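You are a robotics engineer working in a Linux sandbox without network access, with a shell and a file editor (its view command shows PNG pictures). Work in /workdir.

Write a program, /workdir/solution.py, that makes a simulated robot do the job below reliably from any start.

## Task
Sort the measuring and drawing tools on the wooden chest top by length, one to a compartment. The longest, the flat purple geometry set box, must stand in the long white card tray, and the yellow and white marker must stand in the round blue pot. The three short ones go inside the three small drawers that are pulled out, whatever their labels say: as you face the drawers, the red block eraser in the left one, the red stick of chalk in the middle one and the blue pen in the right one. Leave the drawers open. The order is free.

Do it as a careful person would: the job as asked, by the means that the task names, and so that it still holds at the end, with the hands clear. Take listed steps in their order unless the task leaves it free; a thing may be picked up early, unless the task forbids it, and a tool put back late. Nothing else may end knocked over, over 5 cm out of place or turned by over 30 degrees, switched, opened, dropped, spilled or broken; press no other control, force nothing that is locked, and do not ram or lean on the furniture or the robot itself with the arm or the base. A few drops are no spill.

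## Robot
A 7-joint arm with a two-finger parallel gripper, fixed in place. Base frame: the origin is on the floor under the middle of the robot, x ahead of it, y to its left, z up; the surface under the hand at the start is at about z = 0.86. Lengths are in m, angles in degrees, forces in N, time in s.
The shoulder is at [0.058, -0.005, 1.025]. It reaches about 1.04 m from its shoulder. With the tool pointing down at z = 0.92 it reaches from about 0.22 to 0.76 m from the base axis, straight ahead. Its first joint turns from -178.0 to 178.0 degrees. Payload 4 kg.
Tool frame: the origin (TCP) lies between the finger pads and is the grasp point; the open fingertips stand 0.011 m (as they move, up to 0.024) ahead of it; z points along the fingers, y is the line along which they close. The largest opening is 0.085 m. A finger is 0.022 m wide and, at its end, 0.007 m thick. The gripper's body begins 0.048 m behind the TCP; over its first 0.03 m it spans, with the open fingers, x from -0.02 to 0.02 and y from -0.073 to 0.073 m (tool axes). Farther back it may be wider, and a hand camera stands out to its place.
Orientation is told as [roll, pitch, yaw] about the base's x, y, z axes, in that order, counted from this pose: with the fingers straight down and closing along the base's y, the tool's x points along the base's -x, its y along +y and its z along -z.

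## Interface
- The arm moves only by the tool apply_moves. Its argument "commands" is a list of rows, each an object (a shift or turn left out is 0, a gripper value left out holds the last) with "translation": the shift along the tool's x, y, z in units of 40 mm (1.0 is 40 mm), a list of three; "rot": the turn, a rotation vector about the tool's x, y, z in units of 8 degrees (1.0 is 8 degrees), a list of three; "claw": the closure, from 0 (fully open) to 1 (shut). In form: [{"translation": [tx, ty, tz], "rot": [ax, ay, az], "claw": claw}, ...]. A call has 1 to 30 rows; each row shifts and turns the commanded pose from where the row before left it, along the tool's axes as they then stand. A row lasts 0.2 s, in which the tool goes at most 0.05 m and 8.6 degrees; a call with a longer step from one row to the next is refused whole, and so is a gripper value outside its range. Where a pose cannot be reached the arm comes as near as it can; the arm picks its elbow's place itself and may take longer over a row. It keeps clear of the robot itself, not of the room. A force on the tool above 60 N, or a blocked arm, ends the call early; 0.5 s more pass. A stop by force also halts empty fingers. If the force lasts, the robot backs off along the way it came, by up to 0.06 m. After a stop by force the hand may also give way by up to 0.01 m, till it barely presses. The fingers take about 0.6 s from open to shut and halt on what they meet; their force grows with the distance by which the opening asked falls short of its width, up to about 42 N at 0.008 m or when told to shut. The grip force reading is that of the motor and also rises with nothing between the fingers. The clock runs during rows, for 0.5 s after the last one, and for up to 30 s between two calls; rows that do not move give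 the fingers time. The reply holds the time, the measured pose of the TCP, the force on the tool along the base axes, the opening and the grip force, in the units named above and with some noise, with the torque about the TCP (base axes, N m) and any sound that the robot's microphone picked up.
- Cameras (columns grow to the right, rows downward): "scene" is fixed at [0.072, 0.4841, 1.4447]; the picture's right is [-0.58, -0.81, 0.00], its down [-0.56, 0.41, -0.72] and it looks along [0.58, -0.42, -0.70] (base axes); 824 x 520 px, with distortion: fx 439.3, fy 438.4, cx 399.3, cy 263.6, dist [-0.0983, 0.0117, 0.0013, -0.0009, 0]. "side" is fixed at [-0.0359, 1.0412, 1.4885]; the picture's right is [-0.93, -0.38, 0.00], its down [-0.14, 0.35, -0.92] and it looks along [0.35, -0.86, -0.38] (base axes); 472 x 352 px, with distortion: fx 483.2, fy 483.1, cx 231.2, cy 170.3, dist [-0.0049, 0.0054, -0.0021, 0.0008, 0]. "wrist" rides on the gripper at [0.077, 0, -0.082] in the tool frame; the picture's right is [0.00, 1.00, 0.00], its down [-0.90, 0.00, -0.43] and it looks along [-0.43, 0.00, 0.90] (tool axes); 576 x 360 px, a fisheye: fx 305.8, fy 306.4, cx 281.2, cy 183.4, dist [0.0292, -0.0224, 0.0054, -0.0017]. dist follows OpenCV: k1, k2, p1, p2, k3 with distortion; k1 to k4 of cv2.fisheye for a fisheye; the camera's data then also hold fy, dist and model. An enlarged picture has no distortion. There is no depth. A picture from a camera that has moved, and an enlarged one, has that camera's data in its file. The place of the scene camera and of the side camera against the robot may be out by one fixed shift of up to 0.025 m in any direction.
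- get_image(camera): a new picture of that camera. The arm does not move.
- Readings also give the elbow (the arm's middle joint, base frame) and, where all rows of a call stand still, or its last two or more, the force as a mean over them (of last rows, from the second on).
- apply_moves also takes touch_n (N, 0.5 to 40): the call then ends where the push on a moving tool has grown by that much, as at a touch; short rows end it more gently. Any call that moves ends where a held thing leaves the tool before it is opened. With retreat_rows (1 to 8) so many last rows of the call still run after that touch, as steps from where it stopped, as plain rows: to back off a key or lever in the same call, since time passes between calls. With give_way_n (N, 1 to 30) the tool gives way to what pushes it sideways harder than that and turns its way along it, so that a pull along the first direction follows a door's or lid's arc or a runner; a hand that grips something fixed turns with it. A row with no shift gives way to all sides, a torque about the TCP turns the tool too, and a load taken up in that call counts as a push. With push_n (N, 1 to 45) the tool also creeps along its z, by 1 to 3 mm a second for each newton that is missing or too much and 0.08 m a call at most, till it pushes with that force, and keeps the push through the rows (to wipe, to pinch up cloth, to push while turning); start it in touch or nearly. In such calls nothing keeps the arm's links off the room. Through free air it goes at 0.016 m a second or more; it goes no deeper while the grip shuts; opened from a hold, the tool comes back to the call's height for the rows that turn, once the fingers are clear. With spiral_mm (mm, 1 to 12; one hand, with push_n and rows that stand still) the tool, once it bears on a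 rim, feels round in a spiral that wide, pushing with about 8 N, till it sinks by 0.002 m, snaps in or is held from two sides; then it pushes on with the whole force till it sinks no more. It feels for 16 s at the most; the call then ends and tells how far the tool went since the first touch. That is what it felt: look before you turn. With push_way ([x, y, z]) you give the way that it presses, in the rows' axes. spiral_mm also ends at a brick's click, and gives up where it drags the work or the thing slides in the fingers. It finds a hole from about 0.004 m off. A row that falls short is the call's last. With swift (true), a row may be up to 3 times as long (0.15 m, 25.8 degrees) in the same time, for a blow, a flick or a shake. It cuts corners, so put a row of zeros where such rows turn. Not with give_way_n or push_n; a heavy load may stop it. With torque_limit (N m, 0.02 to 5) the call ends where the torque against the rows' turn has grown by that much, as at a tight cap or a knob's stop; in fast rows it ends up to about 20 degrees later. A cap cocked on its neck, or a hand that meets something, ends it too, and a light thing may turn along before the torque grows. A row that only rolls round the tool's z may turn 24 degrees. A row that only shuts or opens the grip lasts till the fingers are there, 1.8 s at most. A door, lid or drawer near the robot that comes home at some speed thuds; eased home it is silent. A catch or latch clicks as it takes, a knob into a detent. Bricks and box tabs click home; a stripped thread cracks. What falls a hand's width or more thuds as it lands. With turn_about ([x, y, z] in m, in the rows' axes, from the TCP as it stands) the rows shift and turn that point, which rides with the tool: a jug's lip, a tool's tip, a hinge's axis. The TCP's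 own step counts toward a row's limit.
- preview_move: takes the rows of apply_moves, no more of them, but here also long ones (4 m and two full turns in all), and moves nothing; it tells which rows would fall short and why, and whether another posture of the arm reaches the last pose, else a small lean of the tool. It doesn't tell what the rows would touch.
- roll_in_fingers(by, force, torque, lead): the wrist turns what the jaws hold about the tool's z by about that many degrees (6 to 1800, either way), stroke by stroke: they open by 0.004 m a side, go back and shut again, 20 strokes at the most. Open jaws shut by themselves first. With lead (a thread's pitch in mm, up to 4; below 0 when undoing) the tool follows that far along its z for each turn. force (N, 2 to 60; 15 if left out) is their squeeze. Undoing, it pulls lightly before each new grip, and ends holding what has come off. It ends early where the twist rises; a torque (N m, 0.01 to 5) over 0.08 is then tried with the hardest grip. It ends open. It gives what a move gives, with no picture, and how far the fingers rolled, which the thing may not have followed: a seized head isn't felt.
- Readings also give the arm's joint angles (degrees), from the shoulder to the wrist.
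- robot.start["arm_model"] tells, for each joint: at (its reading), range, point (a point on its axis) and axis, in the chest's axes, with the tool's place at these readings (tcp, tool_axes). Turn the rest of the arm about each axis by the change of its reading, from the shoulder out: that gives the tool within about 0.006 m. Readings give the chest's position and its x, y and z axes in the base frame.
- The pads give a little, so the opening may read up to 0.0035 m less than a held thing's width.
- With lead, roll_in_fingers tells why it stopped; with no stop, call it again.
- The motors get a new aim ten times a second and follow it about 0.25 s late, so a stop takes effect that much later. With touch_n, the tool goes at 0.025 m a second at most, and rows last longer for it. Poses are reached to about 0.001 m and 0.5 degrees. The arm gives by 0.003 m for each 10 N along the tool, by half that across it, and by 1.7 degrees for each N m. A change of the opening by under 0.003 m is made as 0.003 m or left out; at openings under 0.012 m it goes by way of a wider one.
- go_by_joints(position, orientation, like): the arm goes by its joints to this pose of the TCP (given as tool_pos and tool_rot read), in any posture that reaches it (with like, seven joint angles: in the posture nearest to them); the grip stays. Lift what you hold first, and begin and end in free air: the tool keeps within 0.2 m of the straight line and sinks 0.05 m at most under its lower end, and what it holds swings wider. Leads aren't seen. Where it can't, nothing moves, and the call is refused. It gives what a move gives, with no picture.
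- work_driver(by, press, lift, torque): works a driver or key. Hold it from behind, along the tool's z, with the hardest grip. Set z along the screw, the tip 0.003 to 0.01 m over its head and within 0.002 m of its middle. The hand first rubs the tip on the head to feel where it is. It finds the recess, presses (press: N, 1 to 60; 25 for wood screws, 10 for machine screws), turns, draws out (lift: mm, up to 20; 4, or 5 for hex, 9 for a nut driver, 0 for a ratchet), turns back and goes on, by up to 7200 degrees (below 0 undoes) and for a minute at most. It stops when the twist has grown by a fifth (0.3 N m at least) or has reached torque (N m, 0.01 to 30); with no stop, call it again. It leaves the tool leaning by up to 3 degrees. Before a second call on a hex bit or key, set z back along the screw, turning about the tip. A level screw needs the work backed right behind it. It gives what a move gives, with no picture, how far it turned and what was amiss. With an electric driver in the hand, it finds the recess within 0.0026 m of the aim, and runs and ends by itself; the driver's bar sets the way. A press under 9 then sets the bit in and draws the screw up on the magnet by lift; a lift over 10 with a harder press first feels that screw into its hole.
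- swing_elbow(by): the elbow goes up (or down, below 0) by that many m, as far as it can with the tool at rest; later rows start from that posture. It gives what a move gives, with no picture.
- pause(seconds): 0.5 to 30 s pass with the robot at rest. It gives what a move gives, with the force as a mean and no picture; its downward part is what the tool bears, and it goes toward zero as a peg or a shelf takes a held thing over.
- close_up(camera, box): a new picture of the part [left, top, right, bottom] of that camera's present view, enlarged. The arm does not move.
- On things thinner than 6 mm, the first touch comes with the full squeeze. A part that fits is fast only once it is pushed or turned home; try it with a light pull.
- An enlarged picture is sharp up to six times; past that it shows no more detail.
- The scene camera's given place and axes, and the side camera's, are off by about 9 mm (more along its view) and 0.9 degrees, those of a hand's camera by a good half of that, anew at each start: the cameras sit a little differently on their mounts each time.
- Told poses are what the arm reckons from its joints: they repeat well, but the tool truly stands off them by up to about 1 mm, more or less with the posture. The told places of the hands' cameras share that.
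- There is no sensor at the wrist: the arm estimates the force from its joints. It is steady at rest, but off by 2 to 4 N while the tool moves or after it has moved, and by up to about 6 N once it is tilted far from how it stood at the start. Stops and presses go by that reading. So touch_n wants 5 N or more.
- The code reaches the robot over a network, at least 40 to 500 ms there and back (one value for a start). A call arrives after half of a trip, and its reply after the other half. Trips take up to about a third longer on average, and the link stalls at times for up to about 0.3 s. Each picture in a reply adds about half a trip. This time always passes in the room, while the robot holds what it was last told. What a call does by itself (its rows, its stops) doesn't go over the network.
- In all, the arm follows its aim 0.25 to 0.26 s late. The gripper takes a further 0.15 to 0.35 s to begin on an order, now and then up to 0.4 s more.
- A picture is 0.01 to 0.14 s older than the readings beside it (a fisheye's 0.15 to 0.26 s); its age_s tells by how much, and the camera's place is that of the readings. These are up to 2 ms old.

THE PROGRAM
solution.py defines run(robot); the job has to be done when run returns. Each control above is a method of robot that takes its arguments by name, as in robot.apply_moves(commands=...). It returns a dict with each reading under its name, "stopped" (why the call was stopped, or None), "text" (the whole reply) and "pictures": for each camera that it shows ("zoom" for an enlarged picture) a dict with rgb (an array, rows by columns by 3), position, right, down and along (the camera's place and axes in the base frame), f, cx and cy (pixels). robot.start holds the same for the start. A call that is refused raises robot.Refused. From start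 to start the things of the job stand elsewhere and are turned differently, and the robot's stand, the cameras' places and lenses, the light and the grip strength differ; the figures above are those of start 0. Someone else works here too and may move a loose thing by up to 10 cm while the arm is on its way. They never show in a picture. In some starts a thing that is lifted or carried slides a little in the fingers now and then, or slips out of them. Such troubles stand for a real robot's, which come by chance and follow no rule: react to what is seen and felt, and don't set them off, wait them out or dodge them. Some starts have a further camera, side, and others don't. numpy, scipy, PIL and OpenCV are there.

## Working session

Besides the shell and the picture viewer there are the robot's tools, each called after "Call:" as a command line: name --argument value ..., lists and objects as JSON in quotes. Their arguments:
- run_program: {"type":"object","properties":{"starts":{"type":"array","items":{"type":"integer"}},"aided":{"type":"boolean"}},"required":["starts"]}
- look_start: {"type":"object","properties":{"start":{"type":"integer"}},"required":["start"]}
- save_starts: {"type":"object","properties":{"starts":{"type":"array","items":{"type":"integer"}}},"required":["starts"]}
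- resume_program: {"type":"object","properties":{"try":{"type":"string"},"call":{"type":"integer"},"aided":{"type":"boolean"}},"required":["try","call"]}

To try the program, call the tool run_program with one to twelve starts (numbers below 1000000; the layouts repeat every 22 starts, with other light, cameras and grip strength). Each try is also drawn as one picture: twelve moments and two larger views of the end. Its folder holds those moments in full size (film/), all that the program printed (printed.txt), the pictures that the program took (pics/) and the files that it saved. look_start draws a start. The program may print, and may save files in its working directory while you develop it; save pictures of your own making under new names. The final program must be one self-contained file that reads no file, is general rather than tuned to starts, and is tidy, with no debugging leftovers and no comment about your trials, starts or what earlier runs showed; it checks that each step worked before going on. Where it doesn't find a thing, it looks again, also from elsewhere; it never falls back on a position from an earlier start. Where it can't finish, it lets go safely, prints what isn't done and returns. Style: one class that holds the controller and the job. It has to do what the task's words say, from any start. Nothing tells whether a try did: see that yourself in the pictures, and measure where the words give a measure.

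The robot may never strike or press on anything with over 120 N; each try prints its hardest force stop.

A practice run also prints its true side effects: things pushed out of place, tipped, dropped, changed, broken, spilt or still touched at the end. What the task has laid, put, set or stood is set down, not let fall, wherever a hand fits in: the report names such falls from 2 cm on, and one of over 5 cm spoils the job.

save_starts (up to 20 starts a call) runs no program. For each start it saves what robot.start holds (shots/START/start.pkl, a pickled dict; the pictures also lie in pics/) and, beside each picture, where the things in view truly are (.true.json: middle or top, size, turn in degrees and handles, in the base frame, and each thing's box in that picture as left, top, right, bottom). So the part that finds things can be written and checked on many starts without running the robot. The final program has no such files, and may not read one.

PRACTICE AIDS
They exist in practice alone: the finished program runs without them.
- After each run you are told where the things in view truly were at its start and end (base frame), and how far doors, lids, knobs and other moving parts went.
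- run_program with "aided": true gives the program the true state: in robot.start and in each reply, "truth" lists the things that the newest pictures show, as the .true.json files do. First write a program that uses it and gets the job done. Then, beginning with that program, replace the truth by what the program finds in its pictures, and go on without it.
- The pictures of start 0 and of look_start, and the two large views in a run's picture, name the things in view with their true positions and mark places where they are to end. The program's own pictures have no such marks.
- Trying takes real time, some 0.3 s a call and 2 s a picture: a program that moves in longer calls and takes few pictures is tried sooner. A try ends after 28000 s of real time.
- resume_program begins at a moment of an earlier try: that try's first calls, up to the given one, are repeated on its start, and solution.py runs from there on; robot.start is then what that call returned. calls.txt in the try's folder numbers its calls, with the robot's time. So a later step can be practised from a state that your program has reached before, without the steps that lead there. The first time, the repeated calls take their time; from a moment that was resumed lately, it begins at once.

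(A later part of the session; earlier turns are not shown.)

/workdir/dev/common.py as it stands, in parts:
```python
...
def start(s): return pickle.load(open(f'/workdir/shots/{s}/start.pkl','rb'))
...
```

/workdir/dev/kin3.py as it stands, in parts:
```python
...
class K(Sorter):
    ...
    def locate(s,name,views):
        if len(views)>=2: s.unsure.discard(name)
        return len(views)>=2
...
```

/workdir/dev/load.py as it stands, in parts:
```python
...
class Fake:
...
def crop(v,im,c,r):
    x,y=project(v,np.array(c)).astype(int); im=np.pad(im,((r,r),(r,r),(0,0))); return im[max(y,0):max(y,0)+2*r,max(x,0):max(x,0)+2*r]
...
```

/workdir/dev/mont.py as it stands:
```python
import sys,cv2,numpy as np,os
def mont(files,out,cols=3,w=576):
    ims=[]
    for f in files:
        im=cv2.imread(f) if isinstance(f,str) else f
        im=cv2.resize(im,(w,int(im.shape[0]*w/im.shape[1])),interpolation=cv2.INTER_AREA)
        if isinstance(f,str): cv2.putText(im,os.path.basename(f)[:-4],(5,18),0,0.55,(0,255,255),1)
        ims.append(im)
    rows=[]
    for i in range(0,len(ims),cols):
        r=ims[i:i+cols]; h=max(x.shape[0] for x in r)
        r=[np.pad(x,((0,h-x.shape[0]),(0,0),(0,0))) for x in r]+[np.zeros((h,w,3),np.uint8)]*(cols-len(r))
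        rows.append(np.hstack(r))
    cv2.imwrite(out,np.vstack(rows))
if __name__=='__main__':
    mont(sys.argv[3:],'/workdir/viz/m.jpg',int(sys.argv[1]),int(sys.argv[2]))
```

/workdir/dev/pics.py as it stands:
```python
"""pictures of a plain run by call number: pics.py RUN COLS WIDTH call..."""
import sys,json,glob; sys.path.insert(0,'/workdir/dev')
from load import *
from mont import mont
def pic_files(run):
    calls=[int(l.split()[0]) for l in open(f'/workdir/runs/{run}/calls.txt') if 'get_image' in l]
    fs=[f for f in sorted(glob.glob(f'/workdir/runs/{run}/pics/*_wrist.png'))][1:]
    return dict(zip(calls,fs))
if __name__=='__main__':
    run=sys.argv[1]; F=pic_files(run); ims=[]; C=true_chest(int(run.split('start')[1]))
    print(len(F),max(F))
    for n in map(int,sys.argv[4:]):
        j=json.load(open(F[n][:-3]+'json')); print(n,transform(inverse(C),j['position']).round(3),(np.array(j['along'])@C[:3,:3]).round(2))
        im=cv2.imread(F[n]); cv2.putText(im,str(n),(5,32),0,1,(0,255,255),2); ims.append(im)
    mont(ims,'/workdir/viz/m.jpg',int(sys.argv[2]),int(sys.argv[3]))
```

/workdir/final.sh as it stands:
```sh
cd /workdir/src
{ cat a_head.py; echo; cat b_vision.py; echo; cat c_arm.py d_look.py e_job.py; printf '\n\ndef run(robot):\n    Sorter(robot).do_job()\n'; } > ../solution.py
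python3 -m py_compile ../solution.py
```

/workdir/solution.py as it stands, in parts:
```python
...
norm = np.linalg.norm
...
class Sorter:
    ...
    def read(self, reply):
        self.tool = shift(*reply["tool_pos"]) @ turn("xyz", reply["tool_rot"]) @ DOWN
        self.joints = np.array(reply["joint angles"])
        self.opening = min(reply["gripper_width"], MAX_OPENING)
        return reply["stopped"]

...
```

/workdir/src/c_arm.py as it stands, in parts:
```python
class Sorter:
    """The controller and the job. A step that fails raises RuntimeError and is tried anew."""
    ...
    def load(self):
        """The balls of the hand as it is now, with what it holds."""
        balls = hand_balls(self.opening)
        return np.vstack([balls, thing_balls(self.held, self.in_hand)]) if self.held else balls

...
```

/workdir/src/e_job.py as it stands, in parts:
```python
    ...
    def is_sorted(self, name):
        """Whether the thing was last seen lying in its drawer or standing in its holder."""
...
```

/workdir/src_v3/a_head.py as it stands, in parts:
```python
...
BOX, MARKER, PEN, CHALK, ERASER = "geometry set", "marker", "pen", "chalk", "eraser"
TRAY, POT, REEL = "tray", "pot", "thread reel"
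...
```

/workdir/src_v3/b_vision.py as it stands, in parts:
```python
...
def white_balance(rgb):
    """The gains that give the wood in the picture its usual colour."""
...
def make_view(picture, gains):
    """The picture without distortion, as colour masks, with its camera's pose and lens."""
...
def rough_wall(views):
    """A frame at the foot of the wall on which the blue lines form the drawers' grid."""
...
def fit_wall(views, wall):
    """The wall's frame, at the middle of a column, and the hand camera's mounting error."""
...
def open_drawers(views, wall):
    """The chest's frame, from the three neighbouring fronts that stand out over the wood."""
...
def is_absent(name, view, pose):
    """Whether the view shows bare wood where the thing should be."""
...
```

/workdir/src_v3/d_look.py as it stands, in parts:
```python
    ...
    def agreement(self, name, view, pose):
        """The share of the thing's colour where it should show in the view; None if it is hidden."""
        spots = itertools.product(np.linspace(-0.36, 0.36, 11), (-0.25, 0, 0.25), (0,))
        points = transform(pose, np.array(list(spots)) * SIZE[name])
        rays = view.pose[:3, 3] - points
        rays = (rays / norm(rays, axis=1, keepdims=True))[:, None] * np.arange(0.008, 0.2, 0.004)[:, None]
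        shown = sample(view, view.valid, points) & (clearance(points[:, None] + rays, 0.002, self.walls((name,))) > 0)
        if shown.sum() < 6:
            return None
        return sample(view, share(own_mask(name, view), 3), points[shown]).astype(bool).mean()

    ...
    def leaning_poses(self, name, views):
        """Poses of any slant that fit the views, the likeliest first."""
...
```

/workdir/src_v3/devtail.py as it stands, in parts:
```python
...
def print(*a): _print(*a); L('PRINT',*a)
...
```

View /workdir/viz/m334.png

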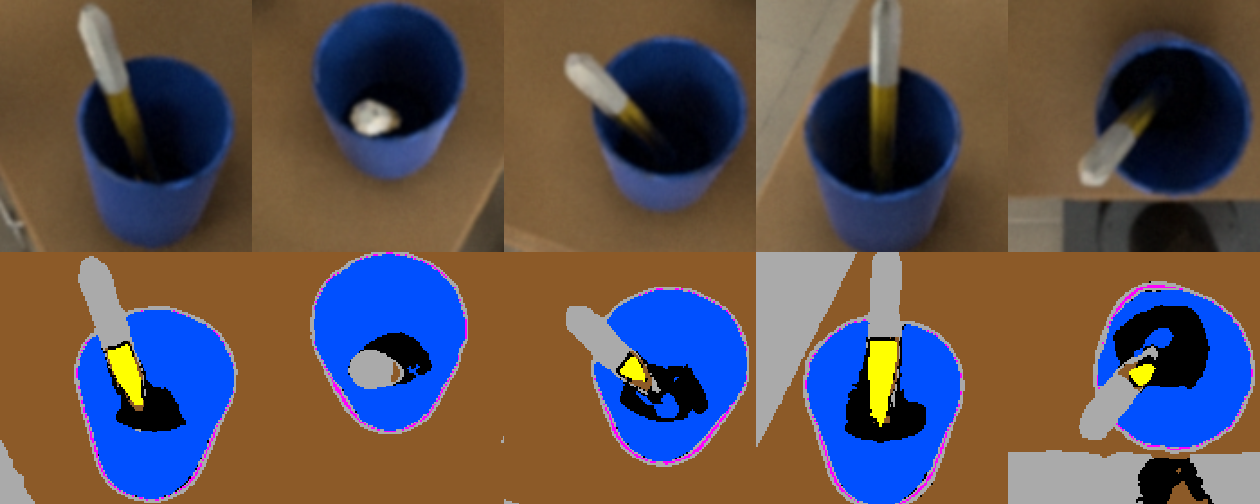

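```bash
cd /workdir/dev && cat > r334.py <<'E'
import sys,json; sys.path.insert(0,'/workdir/dev')
from pics import *
RUN='041_start334'; F=pic_files(RUN)
def pic(f):
    j=json.load(open(f[:-3]+'json')); j['rgb']=cv2.imread(f)[:,:,::-1].copy(); return j
S=Sorter(Fake(start(334%22))); gains=white_balance(pic(f'/workdir/runs/{RUN}/pics/000_wrist.png')['rgb'])
first=[make_view(pic(F[n]),gains) for n in list(F)[:8]]
fit=fit_wall(first,rough_wall(first)); S.chest=open_drawers(first,fit[0]); S.mounting=fit[1]
print('pot',S.locate(POT,first[3:]),S.things[POT][:3,3])
def V(ns):
    vs=[make_view(pic(F[n]),gains) for n in ns]
    for v in vs: v.pose=v.told@S.mounting
    return vs
for ns in ((182,188),(182,188,195),(182,188,195,199),(203,206,209,212,215),(218,224,230,234)):
    vs=V(ns); S.things.pop(MARKER,None)
    for p in S.leaning_poses(MARKER,vs)[:1]:
        print(' ',p[:3,3].round(3),p[:3,0].round(2),[None if a is None else round(float(a),2) for a in (S.agreement(MARKER,v,p) for v in vs)],[bool(is_absent(MARKER,v,p)) for v in vs])
    print(ns,S.locate(MARKER,vs),S.is_sorted(MARKER))
E
python3 r334.py
```

```text
pot True [0.2602 0.3724 0.91  ]
(182, 188) False False
  [0.242 0.386 0.937] [-0.26  0.06  0.96] [0.85, 0.0, 0.97] [False, False, False]
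(182, 188, 195) False False
  [0.243 0.384 0.936] [-0.27  0.12  0.96] [0.76, 0.0, 0.91, 0.88] [False, False, False, False]
(182, 188, 195, 199) False False
  [0.224 0.391 0.951] [-0.88  0.43 -0.2 ] [0.0, 0.23, 1.0, None, None] [False, False, False, False, False]
(203, 206, 209, 212, 215) False False
  [0.243 0.385 0.935] [-0.27  0.11  0.96] [0.82, 0.0, 0.94, 0.82] [False, False, False, False]
(218, 224, 230, 234) False False
```

```bash
cd /workdir && cp -r src src_v4 && python3 - <<'E'
p='src/d_look.py'; s=open(p).read()
old='''        rays = (rays / norm(rays, axis=1, keepdims=True))[:, None] * np.arange(0.008, 0.2, 0.004)[:, None]
'''
new='''        rays /= norm(rays, axis=1, keepdims=True)
        if name == MARKER and np.abs(rays @ pose[:3, 0]).mean() > 0.97:  # seen end on, its cap hides the rest
            return None
        rays = rays[:, None] * np.arange(0.008, 0.2, 0.004)[:, None]
'''
assert s.count(old)==1; open(p,'w').write(s.replace(old,new))
E
cd dev && python3 r334.py | grep '^(' ; cd .. && sh final.sh && cp solution.py final_v5.py && diff final_v4.py solution.py; echo "long lines: $(awk 'length>120' solution.py | wc -l)"
```

```text
(182, 188) False False
(182, 188, 195) True True
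(182, 188, 195, 199) True True
(203, 206, 209, 212, 215) False False
(218, 224, 230, 234) True True
1067c1067,1070
<         rays = (rays / norm(rays, axis=1, keepdims=True))[:, None] * np.arange(0.008, 0.2, 0.004)[:, None]
---
>         rays /= norm(rays, axis=1, keepdims=True)
>         if name == MARKER and np.abs(rays @ pose[:3, 0]).mean() > 0.97:  # seen end on, its cap hides the rest
>             return None
>         rays = rays[:, None] * np.arange(0.008, 0.2, 0.004)[:, None]
long lines: 0
```

Call:
run_program --starts '[344,345,346,347,348,349,350,351,352,353,354]'

```text
start 344: the program ran to its end; ended at 748 s after 279 calls; force stops 0; side effects: none; picture: runs/042_start344/film.png
truly, at the start (base frame, m): geometry set middle [0.38, -0.45, 0.872], turned 0.0 degrees; display tray middle [0.54, -0.445, 0.895], turned 95.0 degrees; red chalk middle [0.51, -0.206, 0.865], turned -173.0 degrees; red pompom drawer top [0.637, -0.083, 0.871], turned -90.0 degrees; red eraser middle [0.48, -0.099, 0.865], turned 70.0 degrees; red eraser drawer top [0.637, 0.042, 0.871], turned -90.0 degrees; marker middle [0.377, 0.104, 0.866], turned 92.0 degrees; blue pen pot middle [0.424, 0.319, 0.91], turned -97.0 degrees; blue pen middle [0.43, -0.146, 0.864], turned -171.0 degrees; red chalk drawer top [0.637, -0.208, 0.871], turned -90.0 degrees; pink chalk drawer middle [0.734, -0.208, 1.188], slid to 0.0 (shut 0.0, open 0.12); white chalk drawer middle [0.734, -0.208, 1.263], slid to 0.0 (shut 0.0, open 0.12); pink pompom drawer middle [0.734, -0.083, 1.188], slid to 0.0 (shut 0.0, open 0.12); white pompom drawer middle [0.734, -0.083, 1.263], slid to 0.0 (shut 0.0, open 0.12); yellow chalk drawer middle [0.734, -0.208, 1.113], slid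 to 0.0 (shut 0.0, open 0.12); yellow pompom drawer middle [0.734, -0.083, 1.113], slid to 0.0 (shut 0.0, open 0.12)
truly, at the end (base frame, m): geometry set middle [0.541, -0.447, 0.964], turned -73.0 degrees; display tray middle [0.54, -0.445, 0.895], turned 95.0 degrees; red chalk middle [0.611, -0.083, 0.876], turned -89.0 degrees; red pompom drawer top [0.637, -0.083, 0.871], turned -90.0 degrees; red eraser middle [0.611, 0.042, 0.877], turned 90.0 degrees; red eraser drawer top [0.637, 0.042, 0.871], turned -90.0 degrees; marker middle [0.427, 0.341, 0.938], turned -134.0 degrees; blue pen pot middle [0.424, 0.319, 0.91], turned -97.0 degrees; blue pen middle [0.639, -0.195, 0.876], turned 114.0 degrees; red chalk drawer top [0.637, -0.208, 0.871], turned -90.0 degrees; pink eraser drawer middle [0.734, 0.042, 1.188], slid to 0.0 (shut 0.0, open 0.12); white eraser drawer middle [0.734, 0.042, 1.263], slid to 0.0 (shut 0.0, open 0.12); pink pompom drawer middle [0.734, -0.083, 1.188], slid to 0.0 (shut 0.0, open 0.12); yellow eraser drawer middle [0.734, 0.042, 1.113], slid to 0.0 (shut 0.0, open 0.12); white pompom drawer middle [0.734, -0.083, 1.263], slid to 0.0 (shut 0.0, open 0.12); yellow pompom drawer middle [0.734, -0.083, 1.113], slid to 0.0 (shut 0.0, open 0.12)
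truly, parts that move: pink chalk drawer slides from 0 (shut) to 120 (open) mm: 0 at the start, 0 to 0 on the way, 0 at the end; white chalk drawer slides from 0 (shut) to 120 (open) mm: 0 at the start, 0 to 0 on the way, 0 at the end; pink pompom drawer slides from 0 (shut) to 120 (open) mm: 0 at the start, 0 to 0 on the way, 0 at the end; white pompom drawer slides from 0 (shut) to 120 (open) mm: 0 at the start, 0 to 0 on the way, 0 at the end; yellow chalk drawer slides from 0 (shut) to 120 (open) mm: 0 at the start, 0 to 0 on the way, 0 at the end; yellow pompom drawer slides from 0 (shut) to 120 (open) mm: 0 at the start, 0 to 0 on the way, 0 at the end; yellow magnet drawer slides from 0 (shut) to 120 (open) mm: 0 at the start, 0 to 0 on the way, 0 at the end; pink magnet drawer slides from 0 (shut) to 120 (open) mm: 0 at the start, 0 to 0 on the way, 0 at the end
Trying again: the pen is not where it was.

start 345: the program ran to its end; ended at 644 s after 245 calls; force stops 0; side effects: none; picture: runs/042_start345/film.png
truly, at the start (base frame, m): geometry set middle [0.587, -0.049, 0.872], turned 45.0 degrees; display tray middle [0.807, 0.008, 0.895], turned 142.0 degrees; red chalk middle [0.483, 0.196, 0.865], turned -54.0 degrees; red pompom drawer top [0.508, 0.392, 0.871], turned -45.0 degrees; red eraser middle [0.393, 0.249, 0.865], turned 144.0 degrees; red eraser drawer top [0.42, 0.48, 0.871], turned -45.0 degrees; marker middle [0.24, 0.587, 0.866], turned 22.0 degrees; blue pen pot middle [0.102, 0.446, 0.91], turned -170.0 degrees; blue pen middle [0.335, 0.154, 0.864], turned -137.0 degrees; red chalk drawer top [0.597, 0.304, 0.871], turned -45.0 degrees; red eraser drawer middle [0.404, 0.465, 0.888], slid to 0.12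 (shut 0.0, open 0.12); pink eraser drawer middle [0.489, 0.549, 1.188], slid to 0.0 (shut 0.0, open 0.12); yellow eraser drawer middle [0.489, 0.549, 1.113], slid to 0.0 (shut 0.0, open 0.12); pink peg drawer middle [0.401, 0.638, 1.188], slid to 0.0 (shut 0.0, open 0.12); yellow peg drawer middle [0.401, 0.638, 1.113], slid to 0.0 (shut 0.0, open 0.12); white eraser drawer middle [0.489, 0.549, 1.263], slid to 0.0 (shut 0.0, open 0.12)
truly, at the end (base frame, m): geometry set middle [0.809, 0.01, 0.964], turned -27.0 degrees; display tray middle [0.808, 0.008, 0.895], turned 142.0 degrees; red chalk middle [0.492, 0.374, 0.876], turned -45.0 degrees; red pompom drawer top [0.508, 0.392, 0.871], turned -45.0 degrees; red eraser middle [0.403, 0.463, 0.877], turned 135.0 degrees; red eraser drawer top [0.42, 0.48, 0.871], turned -45.0 degrees; marker middle [0.084, 0.46, 0.938], turned -81.0 degrees; blue pen pot middle [0.102, 0.446, 0.91], turned -170.0 degrees; blue pen middle [0.591, 0.316, 0.876], turned 159.0 degrees; red chalk drawer top [0.597, 0.304, 0.871], turned -45.0 degrees; pink eraser drawer middle [0.489, 0.549, 1.188], slid to 0.0 (shut 0.0, open 0.12); white eraser drawer middle [0.489, 0.549, 1.263], slid to 0.0 (shut 0.0, open 0.12); yellow eraser drawer middle [0.489, 0.549, 1.113], slid to 0.0 (shut 0.0, open 0.12); pink pompom drawer middle [0.577, 0.461, 1.188], slid to 0.0 (shut 0.0, open 0.12); white pompom drawer middle [0.577, 0.461, 1.263], slid to 0.0 (shut 0.0, open 0.12); black eraser drawer middle [0.489, 0.549, 1.338], slid to 0.0 (shut 0.0, open 0.12)
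truly, parts that move: red eraser drawer slides from 0 (shut) to 120 (open) mm: 120 at the start, 120 to 120 on the way, 120 at the end; pink eraser drawer slides from 0 (shut) to 120 (open) mm: 0 at the start, 0 to 0 on the way, 0 at the end; yellow eraser drawer slides from 0 (shut) to 120 (open) mm: 0 at the start, 0 to 0 on the way, 0 at the end; pink peg drawer slides from 0 (shut) to 120 (open) mm: 0 at the start, 0 to 0 on the way, 0 at the end; yellow peg drawer slides from 0 (shut) to 120 (open) mm: 0 at the start, 0 to 0 on the way, 0 at the end; white eraser drawer slides from 0 (shut) to 120 (open) mm: 0 at the start, 0 to 0 on the way, 0 at the end; pink pompom drawer slides from 0 (shut) to 120 (open) mm: 0 at the start, 0 to 0 on the way, 0 at the end; yellow pompom drawer slides from 0 (shut) to 120 (open) mm: 0 at the start, 0 to 0 on the way, 0 at the end
Skipping a look: there is no clear route for the arm.

start 346: the program ran to its end; ended at 720 s after 274 calls; force stops 0; side effects: none; picture: runs/042_start346/film.png
truly, at the start (base frame, m): geometry set middle [0.587, -0.12, 0.872], turned 45.0 degrees; display tray middle [0.725, 0.019, 0.895], turned 139.0 degrees; red chalk middle [0.477, 0.137, 0.865], turned 36.0 degrees; red pompom drawer top [0.508, 0.321, 0.871], turned -45.0 degrees; red eraser middle [0.368, 0.278, 0.865], turned -142.0 degrees; red eraser drawer top [0.42, 0.41, 0.871], turned -45.0 degrees; marker middle [0.24, 0.492, 0.866], turned 57.0 degrees; blue pen pot middle [0.105, 0.368, 0.91], turned 58.0 degrees; blue pen middle [0.317, 0.178, 0.864], turned -7.0 degrees; red chalk drawer top [0.597, 0.233, 0.871], turned -45.0 degrees
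truly, at the end (base frame, m): geometry set middle [0.724, 0.018, 0.964], turned -29.0 degrees; display tray middle [0.725, 0.019, 0.895], turned 139.0 degrees; red chalk middle [0.491, 0.301, 0.876], turned -45.0 degrees; red pompom drawer top [0.509, 0.322, 0.871], turned -45.0 degrees; red eraser middle [0.394, 0.385, 0.877], turned -45.0 degrees; red eraser drawer top [0.42, 0.41, 0.871], turned -45.0 degrees; marker middle [0.085, 0.38, 0.938], turned 107.0 degrees; blue pen pot middle [0.105, 0.368, 0.91], turned 58.0 degrees; blue pen middle [0.59, 0.244, 0.876], turned 161.0 degrees; red chalk drawer top [0.597, 0.233, 0.871], turned -45.0 degrees; pink eraser drawer middle [0.489, 0.479, 1.188], slid to 0.0 (shut 0.0, open 0.12); white eraser drawer middle [0.489, 0.479, 1.263], slid to 0.0 (shut 0.0, open 0.12); yellow eraser drawer middle [0.489, 0.479, 1.113], slid to 0.0 (shut 0.0, open 0.12); pink peg drawer middle [0.401, 0.567, 1.188], slid to 0.0 (shut 0.0, open 0.12); white peg drawer middle [0.401, 0.567, 1.263], slid to 0.0 (shut 0.0, open 0.12); pink pompom drawer middle [0.577, 0.39, 1.188], slid to 0.0 (shut 0.0, open 0.12)
truly, parts that move: yellow chalk drawer slides from 0 (shut) to 120 (open) mm: 0 at the start, 0 to 0 on the way, 0 at the end; pink chalk drawer slides from 0 (shut) to 120 (open) mm: 0 at the start, 0 to 0 on the way, 0 at the end; green chalk drawer slides from 0 (shut) to 120 (open) mm: 0 at the start, 0 to 0 on the way, 0 at the end; yellow pompom drawer slides from 0 (shut) to 120 (open) mm: 0 at the start, 0 to 0 on the way, 0 at the end; pink pompom drawer slides from 0 (shut) to 120 (open) mm: 0 at the start, 0 to 0 on the way, 0 at the end; white chalk drawer slides from 0 (shut) to 120 (open) mm: 0 at the start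, 0 to 0 on the way, 0 at the end; green pompom drawer slides from 0 (shut) to 120 (open) mm: 0 at the start, 0 to 0 on the way, 0 at the end; yellow eraser drawer slides from 0 (shut) to 120 (open) mm: 0 at the start, 0 to 0 on the way, 0 at the end
Skipping a look: there is no clear route for the arm.

start 347: the program ran to its end; ended at 812 s after 336 calls; force stops 0; side effects: none; picture: runs/042_start347/film.png
truly, at the start (base frame, m): geometry set middle [0.622, -0.014, 0.872], turned 45.0 degrees; display tray middle [0.827, 0.019, 0.895], turned -29.0 degrees; red chalk middle [0.476, 0.292, 0.865], turned 50.0 degrees; red eraser middle [0.399, 0.337, 0.865], turned -169.0 degrees; marker middle [0.204, 0.332, 0.866], turned -134.0 degrees; blue pen pot middle [0.305, 0.499, 0.91], turned 7.0 degrees; blue pen middle [0.344, 0.217, 0.864], turned 65.0 degrees
truly, at the end (base frame, m): geometry set middle [0.828, 0.018, 0.964], turned -29.0 degrees; display tray middle [0.827, 0.019, 0.895], turned -29.0 degrees; red chalk middle [0.525, 0.408, 0.876], turned -46.0 degrees; red pompom drawer top [0.544, 0.428, 0.871], turned -45.0 degrees; red eraser middle [0.437, 0.495, 0.877], turned -45.0 degrees; red eraser drawer top [0.455, 0.516, 0.871], turned -45.0 degrees; marker middle [0.3, 0.52, 0.937], turned -33.0 degrees; blue pen pot middle [0.305, 0.499, 0.91], turned 7.0 degrees; blue pen middle [0.623, 0.343, 0.876], turned -22.0 degrees; red chalk drawer top [0.632, 0.339, 0.871], turned -45.0 degrees; pink eraser drawer middle [0.524, 0.585, 1.188], slid to 0.0 (shut 0.0, open 0.12); white eraser drawer middle [0.524, 0.585, 1.263], slid to 0.0 (shut 0.0, open 0.12); pink pompom drawer middle [0.613, 0.496, 1.188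], slid to 0.0 (shut 0.0, open 0.12); yellow eraser drawer middle [0.524, 0.585, 1.113], slid to 0.0 (shut 0.0, open 0.12); white pompom drawer middle [0.613, 0.496, 1.263], slid to 0.0 (shut 0.0, open 0.12); yellow pompom drawer middle [0.613, 0.496, 1.113], slid to 0.0 (shut 0.0, open 0.12)
truly, parts that move: red chalk drawer slides from 0 (shut) to 120 (open) mm: 120 at the start, 119.8 to 120 on the way, 119.8 at the end; red pompom drawer slides from 0 (shut) to 120 (open) mm: 120 at the start, 119.9 to 120 on the way, 119.9 at the end; yellow chalk drawer slides from 0 (shut) to 120 (open) mm: 0 at the start, 0 to 0 on the way, 0 at the end; yellow magnet drawer slides from 0 (shut) to 120 (open) mm: 0 at the start, 0 to 0 on the way, 0 at the end; green chalk drawer slides from 0 (shut) to 120 (open) mm: 0 at the start, 0 to 0 on the way, 0 at the end; pink chalk drawer slides from 0 (shut) to 120 (open) mm: 0 at the start, 0 to 0 on the way, 0 at the end; green magnet drawer slides from 0 (shut) to 120 (open) mm: 0 at the start, 0 to 0 on the way, 0 at the end; pink magnet drawer slides from 0 (shut) to 120 (open) mm: 0 at the start, 0 to 0 on the way, 0 at the end
Trying again: the eraser is not where it was.
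Trying again: the chalk slipped out of the fingers.
Trying again: the pen slipped out of the fingers.

start 348: the program ran to its end; ended at 615 s after 259 calls; force stops 0; side effects: none; picture: runs/042_start348/film.png
truly, at the start (base frame, m): geometry set middle [0.587, -0.049, 0.872], turned 45.0 degrees; display tray middle [0.648, 0.101, 0.895], turned -49.0 degrees; red chalk middle [0.472, 0.214, 0.865], turned 130.0 degrees; red pompom drawer top [0.508, 0.392, 0.871], turned -45.0 degrees; red eraser middle [0.35, 0.335, 0.865], turned 19.0 degrees; red eraser drawer top [0.42, 0.48, 0.871], turned -45.0 degrees; marker middle [0.223, 0.343, 0.866], turned -141.0 degrees; blue pen pot middle [0.057, 0.45, 0.91], turned 101.0 degrees; blue pen middle [0.37, 0.197, 0.864], turned 115.0 degrees; red chalk drawer top [0.597, 0.304, 0.871], turned -45.0 degrees; pink chalk drawer middle [0.666, 0.373, 1.188], slid to 0.0 (shut 0.0, open 0.12); white chalk drawer middle [0.666, 0.373, 1.263], slid to 0.0 (shut 0.0, open 0.12); pink pompom drawer middle [0.577, 0.461, 1.188], slid to 0.0 (shut 0.0, open 0.12); white pompom drawer middle [0.577, 0.461, 1.263], slid to 0.0 (shut 0.0, open 0.12); yellow chalk drawer middle [0.666, 0.373, 1.113], slid to 0.0 (shut 0.0, open 0.12); yellow pompom drawer middle [0.577, 0.461, 1.113], slid to 0.0 (shut 0.0, open 0.12)
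truly, at the end (base frame, m): geometry set middle [0.648, 0.1, 0.964], turned -37.0 degrees; display tray middle [0.648, 0.101, 0.895], turned -49.0 degrees; red chalk middle [0.491, 0.369, 0.876], turned 136.0 degrees; red pompom drawer top [0.508, 0.392, 0.871], turned -45.0 degrees; red eraser middle [0.394, 0.454, 0.877], turned -44.0 degrees; red eraser drawer top [0.42, 0.48, 0.871], turned -45.0 degrees; marker middle [0.041, 0.464, 0.938], turned 49.0 degrees; blue pen pot middle [0.057, 0.45, 0.91], turned 101.0 degrees; blue pen middle [0.587, 0.308, 0.876], turned -21.0 degrees; red chalk drawer top [0.597, 0.304, 0.871], turned -45.0 degrees; pink eraser drawer middle [0.489, 0.549, 1.188], slid to 0.0 (shut 0.0, open 0.12); white eraser drawer middle [0.489, 0.549, 1.263], slid to 0.0 (shut 0.0, open 0.12); pink pompom drawer middle [0.577, 0.461, 1.188], slid to 0.0 (shut 0.0, open 0.12); yellow eraser drawer middle [0.489, 0.549, 1.113], slid to 0.0 (shut 0.0, open 0.12); white pompom drawer middle [0.577, 0.461, 1.263], slid to 0.0 (shut 0.0, open 0.12); yellow pompom drawer middle [0.577, 0.461, 1.113], slid to 0.0 (shut 0.0, open 0.12)
truly, parts that move: pink chalk drawer slides from 0 (shut) to 120 (open) mm: 0 at the start, 0 to 0 on the way, 0 at the end; white chalk drawer slides from 0 (shut) to 120 (open) mm: 0 at the start, 0 to 0 on the way, 0 at the end; pink pompom drawer slides from 0 (shut) to 120 (open) mm: 0 at the start, 0 to 0 on the way, 0 at the end; white pompom drawer slides from 0 (shut) to 120 (open) mm: 0 at the start, 0 to 0 on the way, 0 at the end; yellow chalk drawer slides from 0 (shut) to 120 (open) mm: 0 at the start, 0 to 0 on the way, 0 at the end; yellow pompom drawer slides from 0 (shut) to 120 (open) mm: 0 at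 the start, 0 to 0 on the way, 0 at the end; black chalk drawer slides from 0 (shut) to 120 (open) mm: 0 at the start, 0 to 0 on the way, 0 at the end; pink magnet drawer slides from 0 (shut) to 120 (open) mm: 0 at the start, 0 to 0 on the way, 0 at the end

start 349: the program ran to its end; ended at 533 s after 240 calls; force stops 0; side effects: none; picture: runs/042_start349/film.png
truly, at the start (base frame, m): geometry set middle [0.622, -0.014, 0.872], turned 45.0 degrees; display tray middle [0.766, 0.11, 0.895], turned -43.0 degrees; red chalk middle [0.49, 0.222, 0.865], turned -60.0 degrees; red pompom drawer top [0.544, 0.427, 0.871], turned -45.0 degrees; red eraser middle [0.387, 0.371, 0.865], turned -51.0 degrees; red eraser drawer top [0.455, 0.516, 0.871], turned -45.0 degrees; marker middle [0.103, 0.461, 0.866], turned 26.0 degrees; blue pen pot middle [0.283, 0.504, 0.91], turned 134.0 degrees; blue pen middle [0.357, 0.231, 0.864], turned 129.0 degrees; red chalk drawer top [0.632, 0.339, 0.871], turned -45.0 degrees
truly, at the end (base frame, m): geometry set middle [0.767, 0.108, 0.964], turned -31.0 degrees; display tray middle [0.766, 0.11, 0.895], turned -43.0 degrees; red chalk middle [0.525, 0.408, 0.876], turned -45.0 degrees; red pompom drawer top [0.544, 0.427, 0.871], turned -45.0 degrees; red eraser middle [0.43, 0.491, 0.877], turned -45.0 degrees; red eraser drawer top [0.455, 0.516, 0.871], turned -45.0 degrees; marker middle [0.297, 0.517, 0.936], turned 154.0 degrees; blue pen pot middle [0.283, 0.503, 0.91], turned 133.0 degrees; blue pen middle [0.622, 0.344, 0.876], turned -22.0 degrees; red chalk drawer top [0.632, 0.339, 0.871], turned -45.0 degrees; pink eraser drawer middle [0.524, 0.585, 1.188], slid to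 0.0 (shut 0.0, open 0.12); white eraser drawer middle [0.524, 0.585, 1.263], slid to 0.0 (shut 0.0, open 0.12); pink pompom drawer middle [0.613, 0.496, 1.188], slid to 0.0 (shut 0.0, open 0.12); yellow eraser drawer middle [0.524, 0.585, 1.113], slid to 0.0 (shut 0.0, open 0.12); white pompom drawer middle [0.613, 0.496, 1.263], slid to 0.0 (shut 0.0, open 0.12); yellow pompom drawer middle [0.613, 0.496, 1.113], slid to 0.0 (shut 0.0, open 0.12)
truly, parts that move: pink pompom drawer slides from 0 (shut) to 120 (open) mm: 0 at the start, 0 to 0 on the way, 0 at the end; white pompom drawer slides from 0 (shut) to 120 (open) mm: 0 at the start, 0 to 0 on the way, 0 at the end; pink eraser drawer slides from 0 (shut) to 120 (open) mm: 0 at the start, 0 to 0 on the way, 0 at the end; yellow pompom drawer slides from 0 (shut) to 120 (open) mm: 0 at the start, 0 to 0 on the way, 0 at the end; white eraser drawer slides from 0 (shut) to 120 (open) mm: 0 at the start, 0 to 0 on the way, 0 at the end; yellow eraser drawer slides from 0 (shut) to 120 (open) mm: 0 at the start, 0 to 0 on the way, 0 at the end; yellow chalk drawer slides from 0 (shut) to 120 (open) mm: 0 at the start, 0 to 0 on the way, 0 at the end; pink chalk drawer slides from 0 (shut) to 120 (open) mm: 0 at the start, 0 to 0 on the way, 0 at the end

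start 350: the program ran to its end; ended at 611 s after 244 calls; force stops 0; side effects: none; picture: runs/042_start350/film.png
truly, at the start (base frame, m): geometry set middle [0.552, -0.085, 0.872], turned 45.0 degrees; display tray middle [0.669, 0.043, 0.895], turned 173.0 degrees; red chalk middle [0.453, 0.185, 0.865], turned 70.0 degrees; red pompom drawer top [0.473, 0.357, 0.871], turned -45.0 degrees; red eraser middle [0.385, 0.237, 0.865], turned -50.0 degrees; red eraser drawer top [0.385, 0.445, 0.871], turned -45.0 degrees; marker middle [0.201, 0.361, 0.866], turned -1.0 degrees; blue pen pot middle [0.015, 0.426, 0.91], turned -91.0 degrees; blue pen middle [0.366, 0.172, 0.864], turned -136.0 degrees; red chalk drawer top [0.561, 0.268, 0.871], turned -45.0 degrees; pink pompom drawer middle [0.542, 0.426, 1.188], slid to 0.0 (shut 0.0, open 0.12); yellow pompom drawer middle [0.542, 0.426, 1.113], slid to 0.0 (shut 0.0, open 0.12); red pompom drawer middle [0.457, 0.341, 0.888], slid to 0.12 (shut 0.0, open 0.12); pink chalk drawer middle [0.63, 0.337, 1.188], slid to 0.0 (shut 0.0, open 0.12); yellow chalk drawer middle [0.63, 0.337, 1.113], slid to 0.0 (shut 0.0, open 0.12); white pompom drawer middle [0.542, 0.426, 1.263], slid to 0.0 (shut 0.0, open 0.12)
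truly, at the end (base frame, m): geometry set middle [0.669, 0.042, 0.964], turned -31.0 degrees; display tray middle [0.669, 0.043, 0.895], turned 173.0 degrees; red chalk middle [0.458, 0.341, 0.876], turned 135.0 degrees; red pompom drawer top [0.473, 0.357, 0.871], turned -45.0 degrees; red eraser middle [0.358, 0.418, 0.877], turned -45.0 degrees; red eraser drawer top [0.385, 0.445, 0.871], turned -45.0 degrees; marker middle [-0.005, 0.43, 0.937], turned 67.0 degrees; blue pen pot middle [0.015, 0.426, 0.91], turned -91.0 degrees; blue pen middle [0.553, 0.276, 0.876], turned 159.0 degrees; red chalk drawer top [0.561, 0.268, 0.871], turned -45.0 degrees; pink eraser drawer middle [0.454, 0.514, 1.188], slid to 0.0 (shut 0.0, open 0.12); white eraser drawer middle [0.454, 0.514, 1.263], slid to 0.0 (shut 0.0, open 0.12); pink pompom drawer middle [0.542, 0.426, 1.188], slid to 0.0 (shut 0.0, open 0.12); yellow eraser drawer middle [0.454, 0.514, 1.113], slid to 0.0 (shut 0.0, open 0.12); white pompom drawer middle [0.542, 0.426, 1.263], slid to 0.0 (shut 0.0, open 0.12); yellow pompom drawer middle [0.542, 0.426, 1.113], slid to 0.0 (shut 0.0, open 0.12)
truly, parts that move: pink pompom drawer slides from 0 (shut) to 120 (open) mm: 0 at the start, 0 to 0 on the way, 0 at the end; yellow pompom drawer slides from 0 (shut) to 120 (open) mm: 0 at the start, 0 to 0 on the way, 0 at the end; red pompom drawer slides from 0 (shut) to 120 (open) mm: 120 at the start, 120 to 120 on the way, 120 at the end; pink chalk drawer slides from 0 (shut) to 120 (open) mm: 0 at the start, 0 to 0 on the way, 0 at the end; yellow chalk drawer slides from 0 (shut) to 120 (open) mm: 0 at the start, 0 to 0 on the way, 0 at the end; white pompom drawer slides from 0 (shut) to 120 (open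) mm: 0 at the start, 0 to 0 on the way, 0 at the end; green chalk drawer slides from 0 (shut) to 120 (open) mm: 0 at the start, 0 to 0 on the way, 0 at the end; white chalk drawer slides from 0 (shut) to 120 (open) mm: 0 at the start, 0 to 0 on the way, 0 at the end
Skipping a look: there is no clear route for the arm.

start 351: the program ran to its end; ended at 744 s after 325 calls; force stops 0; side effects: none; picture: runs/042_start351/film.png
truly, at the start (base frame, m): geometry set middle [0.552, -0.014, 0.872], turned 45.0 degrees; display tray middle [0.662, 0.136, 0.895], turned 159.0 degrees; red chalk middle [0.42, 0.198, 0.865], turned -118.0 degrees; red pompom drawer top [0.473, 0.427, 0.871], turned -45.0 degrees; red eraser middle [0.359, 0.362, 0.865], turned -112.0 degrees; red eraser drawer top [0.385, 0.516, 0.871], turned -45.0 degrees; marker middle [0.096, 0.366, 0.866], turned -131.0 degrees; blue pen pot middle [0.189, 0.604, 0.91], turned 176.0 degrees; blue pen middle [0.317, 0.238, 0.864], turned 135.0 degrees; red chalk drawer top [0.561, 0.339, 0.871], turned -45.0 degrees; red chalk drawer middle [0.546, 0.323, 0.888], slid to 0.12 (shut 0.0, open 0.12); pink magnet drawer middle [0.719, 0.32, 1.188], slid to 0.0 (shut 0.0, open 0.12); pink chalk drawer middle [0.63, 0.408, 1.188], slid to 0.0 (shut 0.0, open 0.12); yellow magnet drawer middle [0.719, 0.32, 1.113], slid to 0.0 (shut 0.0, open 0.12)
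truly, at the end (base frame, m): geometry set middle [0.664, 0.136, 0.964], turned -21.0 degrees; display tray middle [0.662, 0.136, 0.895], turned 159.0 degrees; red chalk middle [0.455, 0.407, 0.876], turned -45.0 degrees; red pompom drawer top [0.473, 0.427, 0.871], turned -45.0 degrees; red eraser middle [0.361, 0.491, 0.877], turned -45.0 degrees; red eraser drawer top [0.385, 0.516, 0.871], turned -45.0 degrees; marker middle [0.175, 0.621, 0.938], turned 22.0 degrees; blue pen pot middle [0.189, 0.604, 0.91], turned 176.0 degrees; blue pen middle [0.55, 0.345, 0.876], turned -22.0 degrees; red chalk drawer top [0.562, 0.339, 0.871], turned -45.0 degrees; pink pompom drawer middle [0.542, 0.496, 1.188], slid to 0.0 (shut 0.0, open 0.12); white pompom drawer middle [0.542, 0.496, 1.263], slid to 0.0 (shut 0.0, open 0.12); pink eraser drawer middle [0.454, 0.585, 1.188], slid to 0.0 (shut 0.0, open 0.12); yellow pompom drawer middle [0.542, 0.496, 1.113], slid to 0.0 (shut 0.0, open 0.12); white eraser drawer middle [0.454, 0.585, 1.263], slid to 0.0 (shut 0.0, open 0.12); yellow eraser drawer middle [0.454, 0.585, 1.113], slid to 0.0 (shut 0.0, open 0.12)
truly, parts that move: red chalk drawer slides from 0 (shut) to 120 (open) mm: 120 at the start, 119.9 to 120 on the way, 119.9 at the end; pink magnet drawer slides from 0 (shut) to 120 (open) mm: 0 at the start, 0 to 0 on the way, 0 at the end; pink chalk drawer slides from 0 (shut) to 120 (open) mm: 0 at the start, 0 to 0 on the way, 0 at the end; yellow magnet drawer slides from 0 (shut) to 120 (open) mm: 0 at the start, 0 to 0 on the way, 0 at the end; yellow chalk drawer slides from 0 (shut) to 120 (open) mm: 0 at the start, 0 to 0 on the way, 0 at the end; white magnet drawer slides from 0 (shut) to 120 (open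) mm: 0 at the start, 0 to 0 on the way, 0 at the end; white chalk drawer slides from 0 (shut) to 120 (open) mm: 0 at the start, 0 to 0 on the way, 0 at the end; green magnet drawer slides from 0 (shut) to 120 (open) mm: 0 at the start, 0 to 0 on the way, 0 at the end
Trying again: the eraser slipped out of the fingers.
Trying again: the eraser slipped out of the fingers.

start 352: the program ran to its end; ended at 954 s after 374 calls; force stops 0; side effects: none; picture: runs/042_start352/film.png
truly, at the start (base frame, m): geometry set middle [0.33, -0.4, 0.872], turned 0.0 degrees; display tray middle [0.511, -0.355, 0.895], turned -134.0 degrees; red chalk middle [0.425, -0.152, 0.865], turned 63.0 degrees; red pompom drawer top [0.587, -0.032, 0.871], turned -90.0 degrees; red eraser middle [0.4, -0.011, 0.865], turned -18.0 degrees; red eraser drawer top [0.587, 0.093, 0.871], turned -90.0 degrees; marker middle [0.399, 0.205, 0.866], turned -80.0 degrees; blue pen pot middle [0.413, 0.315, 0.91], turned 44.0 degrees; blue pen middle [0.323, -0.061, 0.864], turned -98.0 degrees; red chalk drawer top [0.587, -0.157, 0.871], turned -90.0 degrees; pink pompom drawer middle [0.684, -0.032, 1.188], slid to 0.0 (shut 0.0, open 0.12); white pompom drawer middle [0.684, -0.032, 1.263], slid to 0.0 (shut 0.0, open 0.12); yellow pompom drawer middle [0.684, -0.032, 1.113], slid to 0.0 (shut 0.0, open 0.12); pink chalk drawer middle [0.684, -0.157, 1.188], slid to 0.0 (shut 0.0, open 0.12); pink eraser drawer middle [0.684, 0.093, 1.188], slid to 0.0 (shut 0.0, open 0.12); white chalk drawer middle [0.684, -0.157, 1.263], slid to 0.0 (shut 0.0, open 0.12)
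truly, at the end (base frame, m): geometry set middle [0.509, -0.357, 0.964], turned 22.0 degrees; display tray middle [0.512, -0.355, 0.895], turned -134.0 degrees; red chalk middle [0.559, -0.03, 0.876], turned 90.0 degrees; red pompom drawer top [0.587, -0.032, 0.871], turned -90.0 degrees; red eraser middle [0.55, 0.091, 0.877], turned 90.0 degrees; red eraser drawer top [0.587, 0.093, 0.871], turned -90.0 degrees; marker middle [0.417, 0.336, 0.938], turned 169.0 degrees; blue pen pot middle [0.413, 0.315, 0.91], turned 45.0 degrees; blue pen middle [0.587, -0.146, 0.876], turned 114.0 degrees; red chalk drawer top [0.587, -0.157, 0.871], turned -90.0 degrees; pink pompom drawer middle [0.684, -0.032, 1.188], slid to 0.0 (shut 0.0, open 0.12); white pompom drawer middle [0.684, -0.032, 1.263], slid to 0.0 (shut 0.0, open 0.12); pink eraser drawer middle [0.684, 0.093, 1.188], slid to 0.0 (shut 0.0, open 0.12); yellow pompom drawer middle [0.684, -0.032, 1.113], slid to 0.0 (shut 0.0, open 0.12); white eraser drawer middle [0.684, 0.093, 1.263], slid to 0.0 (shut 0.0, open 0.12); yellow eraser drawer middle [0.684, 0.093, 1.113], slid to 0.0 (shut 0.0, open 0.12)
truly, parts that move: pink pompom drawer slides from 0 (shut) to 120 (open) mm: 0 at the start, 0 to 0 on the way, 0 at the end; white pompom drawer slides from 0 (shut) to 120 (open) mm: 0 at the start, 0 to 0 on the way, 0 at the end; yellow pompom drawer slides from 0 (shut) to 120 (open) mm: 0 at the start, 0 to 0 on the way, 0 at the end; pink chalk drawer slides from 0 (shut) to 120 (open) mm: 0 at the start, 0 to 0 on the way, 0 at the end; pink eraser drawer slides from 0 (shut) to 120 (open) mm: 0 at the start, 0 to 0 on the way, 0 at the end; white chalk drawer slides from 0 (shut) to 120 (open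) mm: 0 at the start, 0 to 0 on the way, 0 at the end; yellow chalk drawer slides from 0 (shut) to 120 (open) mm: 0 at the start, 0 to 0 on the way, 0 at the end; green chalk drawer slides from 0 (shut) to 120 (open) mm: 0 at the start, 0 to 0 on the way, 0 at the end
Trying again: the pen slipped out of the fingers.
Trying again: the pen slipped out of the fingers.
Trying again: the pen slipped out of the fingers.
Trying again: the pen slipped out of the fingers.

start 353: the program ran to its end; ended at 570 s after 257 calls; force stops 0; side effects: none; picture: runs/042_start353/film.png
truly, at the start (base frame, m): geometry set middle [0.587, -0.049, 0.872], turned 45.0 degrees; display tray middle [0.656, 0.137, 0.895], turned -45.0 degrees; red chalk middle [0.448, 0.25, 0.865], turned -100.0 degrees; red pompom drawer top [0.508, 0.392, 0.871], turned -45.0 degrees; red eraser middle [0.289, 0.294, 0.865], turned -175.0 degrees; red eraser drawer top [0.42, 0.48, 0.871], turned -45.0 degrees; marker middle [0.17, 0.363, 0.866], turned -83.0 degrees; blue pen pot middle [0.198, 0.52, 0.91], turned 127.0 degrees; blue pen middle [0.355, 0.18, 0.864], turned 65.0 degrees; red chalk drawer top [0.597, 0.304, 0.871], turned -45.0 degrees; red chalk drawer middle [0.581, 0.288, 0.888], slid to 0.12 (shut 0.0, open 0.12)
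truly, at the end (base frame, m): geometry set middle [0.658, 0.137, 0.964], turned -33.0 degrees; display tray middle [0.656, 0.136, 0.895], turned -45.0 degrees; red chalk middle [0.488, 0.372, 0.876], turned -42.0 degrees; red pompom drawer top [0.509, 0.393, 0.871], turned -45.0 degrees; red eraser middle [0.395, 0.454, 0.877], turned 135.0 degrees; red eraser drawer top [0.42, 0.48, 0.871], turned -45.0 degrees; marker middle [0.186, 0.537, 0.937], turned 44.0 degrees; blue pen pot middle [0.198, 0.52, 0.91], turned 127.0 degrees; blue pen middle [0.608, 0.295, 0.876], turned 111.0 degrees; red chalk drawer top [0.597, 0.304, 0.871], turned -45.0 degrees; pink eraser drawer middle [0.489, 0.549, 1.188], slid to 0.0 (shut 0.0, open 0.12); white eraser drawer middle [0.489, 0.549, 1.263], slid to 0.0 (shut 0.0, open 0.12); yellow eraser drawer middle [0.489, 0.549, 1.113], slid to 0.0 (shut 0.0, open 0.12); pink pompom drawer middle [0.577, 0.461, 1.188], slid to 0.0 (shut 0.0, open 0.12); white pompom drawer middle [0.577, 0.461, 1.263], slid to 0.0 (shut 0.0, open 0.12); black eraser drawer middle [0.489, 0.549, 1.338], slid to 0.0 (shut 0.0, open 0.12)
truly, parts that move: red chalk drawer slides from 0 (shut) to 120 (open) mm: 120 at the start, 119.8 to 120 on the way, 119.8 at the end; pink pompom drawer slides from 0 (shut) to 120 (open) mm: 0 at the start, 0 to 0 on the way, 0 at the end; yellow pompom drawer slides from 0 (shut) to 120 (open) mm: 0 at the start, 0 to 0 on the way, 0 at the end; white pompom drawer slides from 0 (shut) to 120 (open) mm: 0 at the start, 0 to 0 on the way, 0 at the end; pink chalk drawer slides from 0 (shut) to 120 (open) mm: 0 at the start, 0 to 0 on the way, 0 at the end; yellow chalk drawer slides from 0 (shut) to 120 (open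) mm: 0 at the start, 0 to 0 on the way, 0 at the end; green pompom drawer slides from 0 (shut) to 120 (open) mm: 0 at the start, 0 to 0 on the way, 0 at the end; pink eraser drawer slides from 0 (shut) to 120 (open) mm: 0 at the start, 0 to 0 on the way, 0 at the end
Trying again: a move fell short (stopped in row 16: the force on the tool changed by as much as was asked; the commanded pose now lies on the row's line, as far along as the tool got).

start 354: the program ran to its end; ended at 570 s after 263 calls; force stops 0; side effects: none; picture: runs/042_start354/film.png
truly, at the start (base frame, m): geometry set middle [0.622, -0.014, 0.872], turned 45.0 degrees; display tray middle [0.804, 0.056, 0.895], turned -123.0 degrees; red chalk middle [0.493, 0.22, 0.865], turned -129.0 degrees; red pompom drawer top [0.544, 0.427, 0.871], turned -45.0 degrees; red eraser middle [0.443, 0.337, 0.865], turned -163.0 degrees; red eraser drawer top [0.455, 0.516, 0.871], turned -45.0 degrees; marker middle [0.335, 0.361, 0.866], turned -23.0 degrees; blue pen pot middle [0.206, 0.459, 0.91], turned 134.0 degrees; blue pen middle [0.369, 0.214, 0.864], turned -134.0 degrees; red chalk drawer top [0.632, 0.339, 0.871], turned -45.0 degrees
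truly, at the end (base frame, m): geometry set middle [0.805, 0.056, 0.964], turned 57.0 degrees; display tray middle [0.804, 0.056, 0.895], turned -123.0 degrees; red chalk middle [0.524, 0.409, 0.876], turned -45.0 degrees; red pompom drawer top [0.544, 0.427, 0.871], turned -45.0 degrees; red eraser middle [0.43, 0.49, 0.877], turned -45.0 degrees; red eraser drawer top [0.455, 0.516, 0.871], turned -45.0 degrees; marker middle [0.191, 0.474, 0.937], turned -151.0 degrees; blue pen pot middle [0.206, 0.459, 0.91], turned 134.0 degrees; blue pen middle [0.623, 0.349, 0.876], turned 159.0 degrees; red chalk drawer top [0.632, 0.339, 0.871], turned -45.0 degrees; pink eraser drawer middle [0.524, 0.585, 1.188], slid to 0.0 (shut 0.0, open 0.12); white eraser drawer middle [0.524, 0.585, 1.263], slid to 0.0 (shut 0.0, open 0.12); pink pompom drawer middle [0.613, 0.496, 1.188], slid to 0.0 (shut 0.0, open 0.12); yellow eraser drawer middle [0.524, 0.585, 1.113], slid to 0.0 (shut 0.0, open 0.12); white pompom drawer middle [0.613, 0.496, 1.263], slid to 0.0 (shut 0.0, open 0.12); yellow pompom drawer middle [0.613, 0.496, 1.113], slid to 0.0 (shut 0.0, open 0.12)
truly, parts that move: red chalk drawer slides from 0 (shut) to 120 (open) mm: 120 at the start, 120 to 120 on the way, 120 at the end; yellow magnet drawer slides from 0 (shut) to 120 (open) mm: 0 at the start, 0 to 0 on the way, 0 at the end; green magnet drawer slides from 0 (shut) to 120 (open) mm: 0 at the start, 0 to 0 on the way, 0 at the end; pink magnet drawer slides from 0 (shut) to 120 (open) mm: 0 at the start, 0 to 0 on the way, 0 at the end; yellow chalk drawer slides from 0 (shut) to 120 (open) mm: 0 at the start, 0 to 0 on the way, 0 at the end; red pompom drawer slides from 0 (shut) to 120 (open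) mm: 120 at the start, 120 to 120 on the way, 120 at the end; pink chalk drawer slides from 0 (shut) to 120 (open) mm: 0 at the start, 0 to 0 on the way, 0 at the end; green chalk drawer slides from 0 (shut) to 120 (open) mm: 0 at the start, 0 to 0 on the way, 0 at the end
```

```bash
cd /workdir && cmp solution.py final_v5.py && echo "solution.py == tested v5"; grep -n -iE "stop|touch" runs/042_start353/calls.txt | cut -c1-90 | head -14
python3 - <<'E'
import glob
from PIL import Image, ImageDraw
ds=sorted(glob.glob('runs/042_start3*'))
W,H=320,200
m=Image.new('RGB',(4*W,3*H))
for i,d in enumerate(ds):
    im=Image.open(d+'/film.png').convert('RGB').crop((960,400,1280,600))
    ImageDraw.Draw(im).text((W-30,H-14),d[-3:],fill=(255,255,0))
    m.paste(im,((i%4)*W,(i//4)*H))
m.paste(Image.open('runs/042_start353/film.png').convert('RGB').crop((640,600,1280,1000)).resize((W,H)),(3*W,2*H))
m.save('viz/ends_v5.png')
E
```

```text
solution.py == tested v5
```

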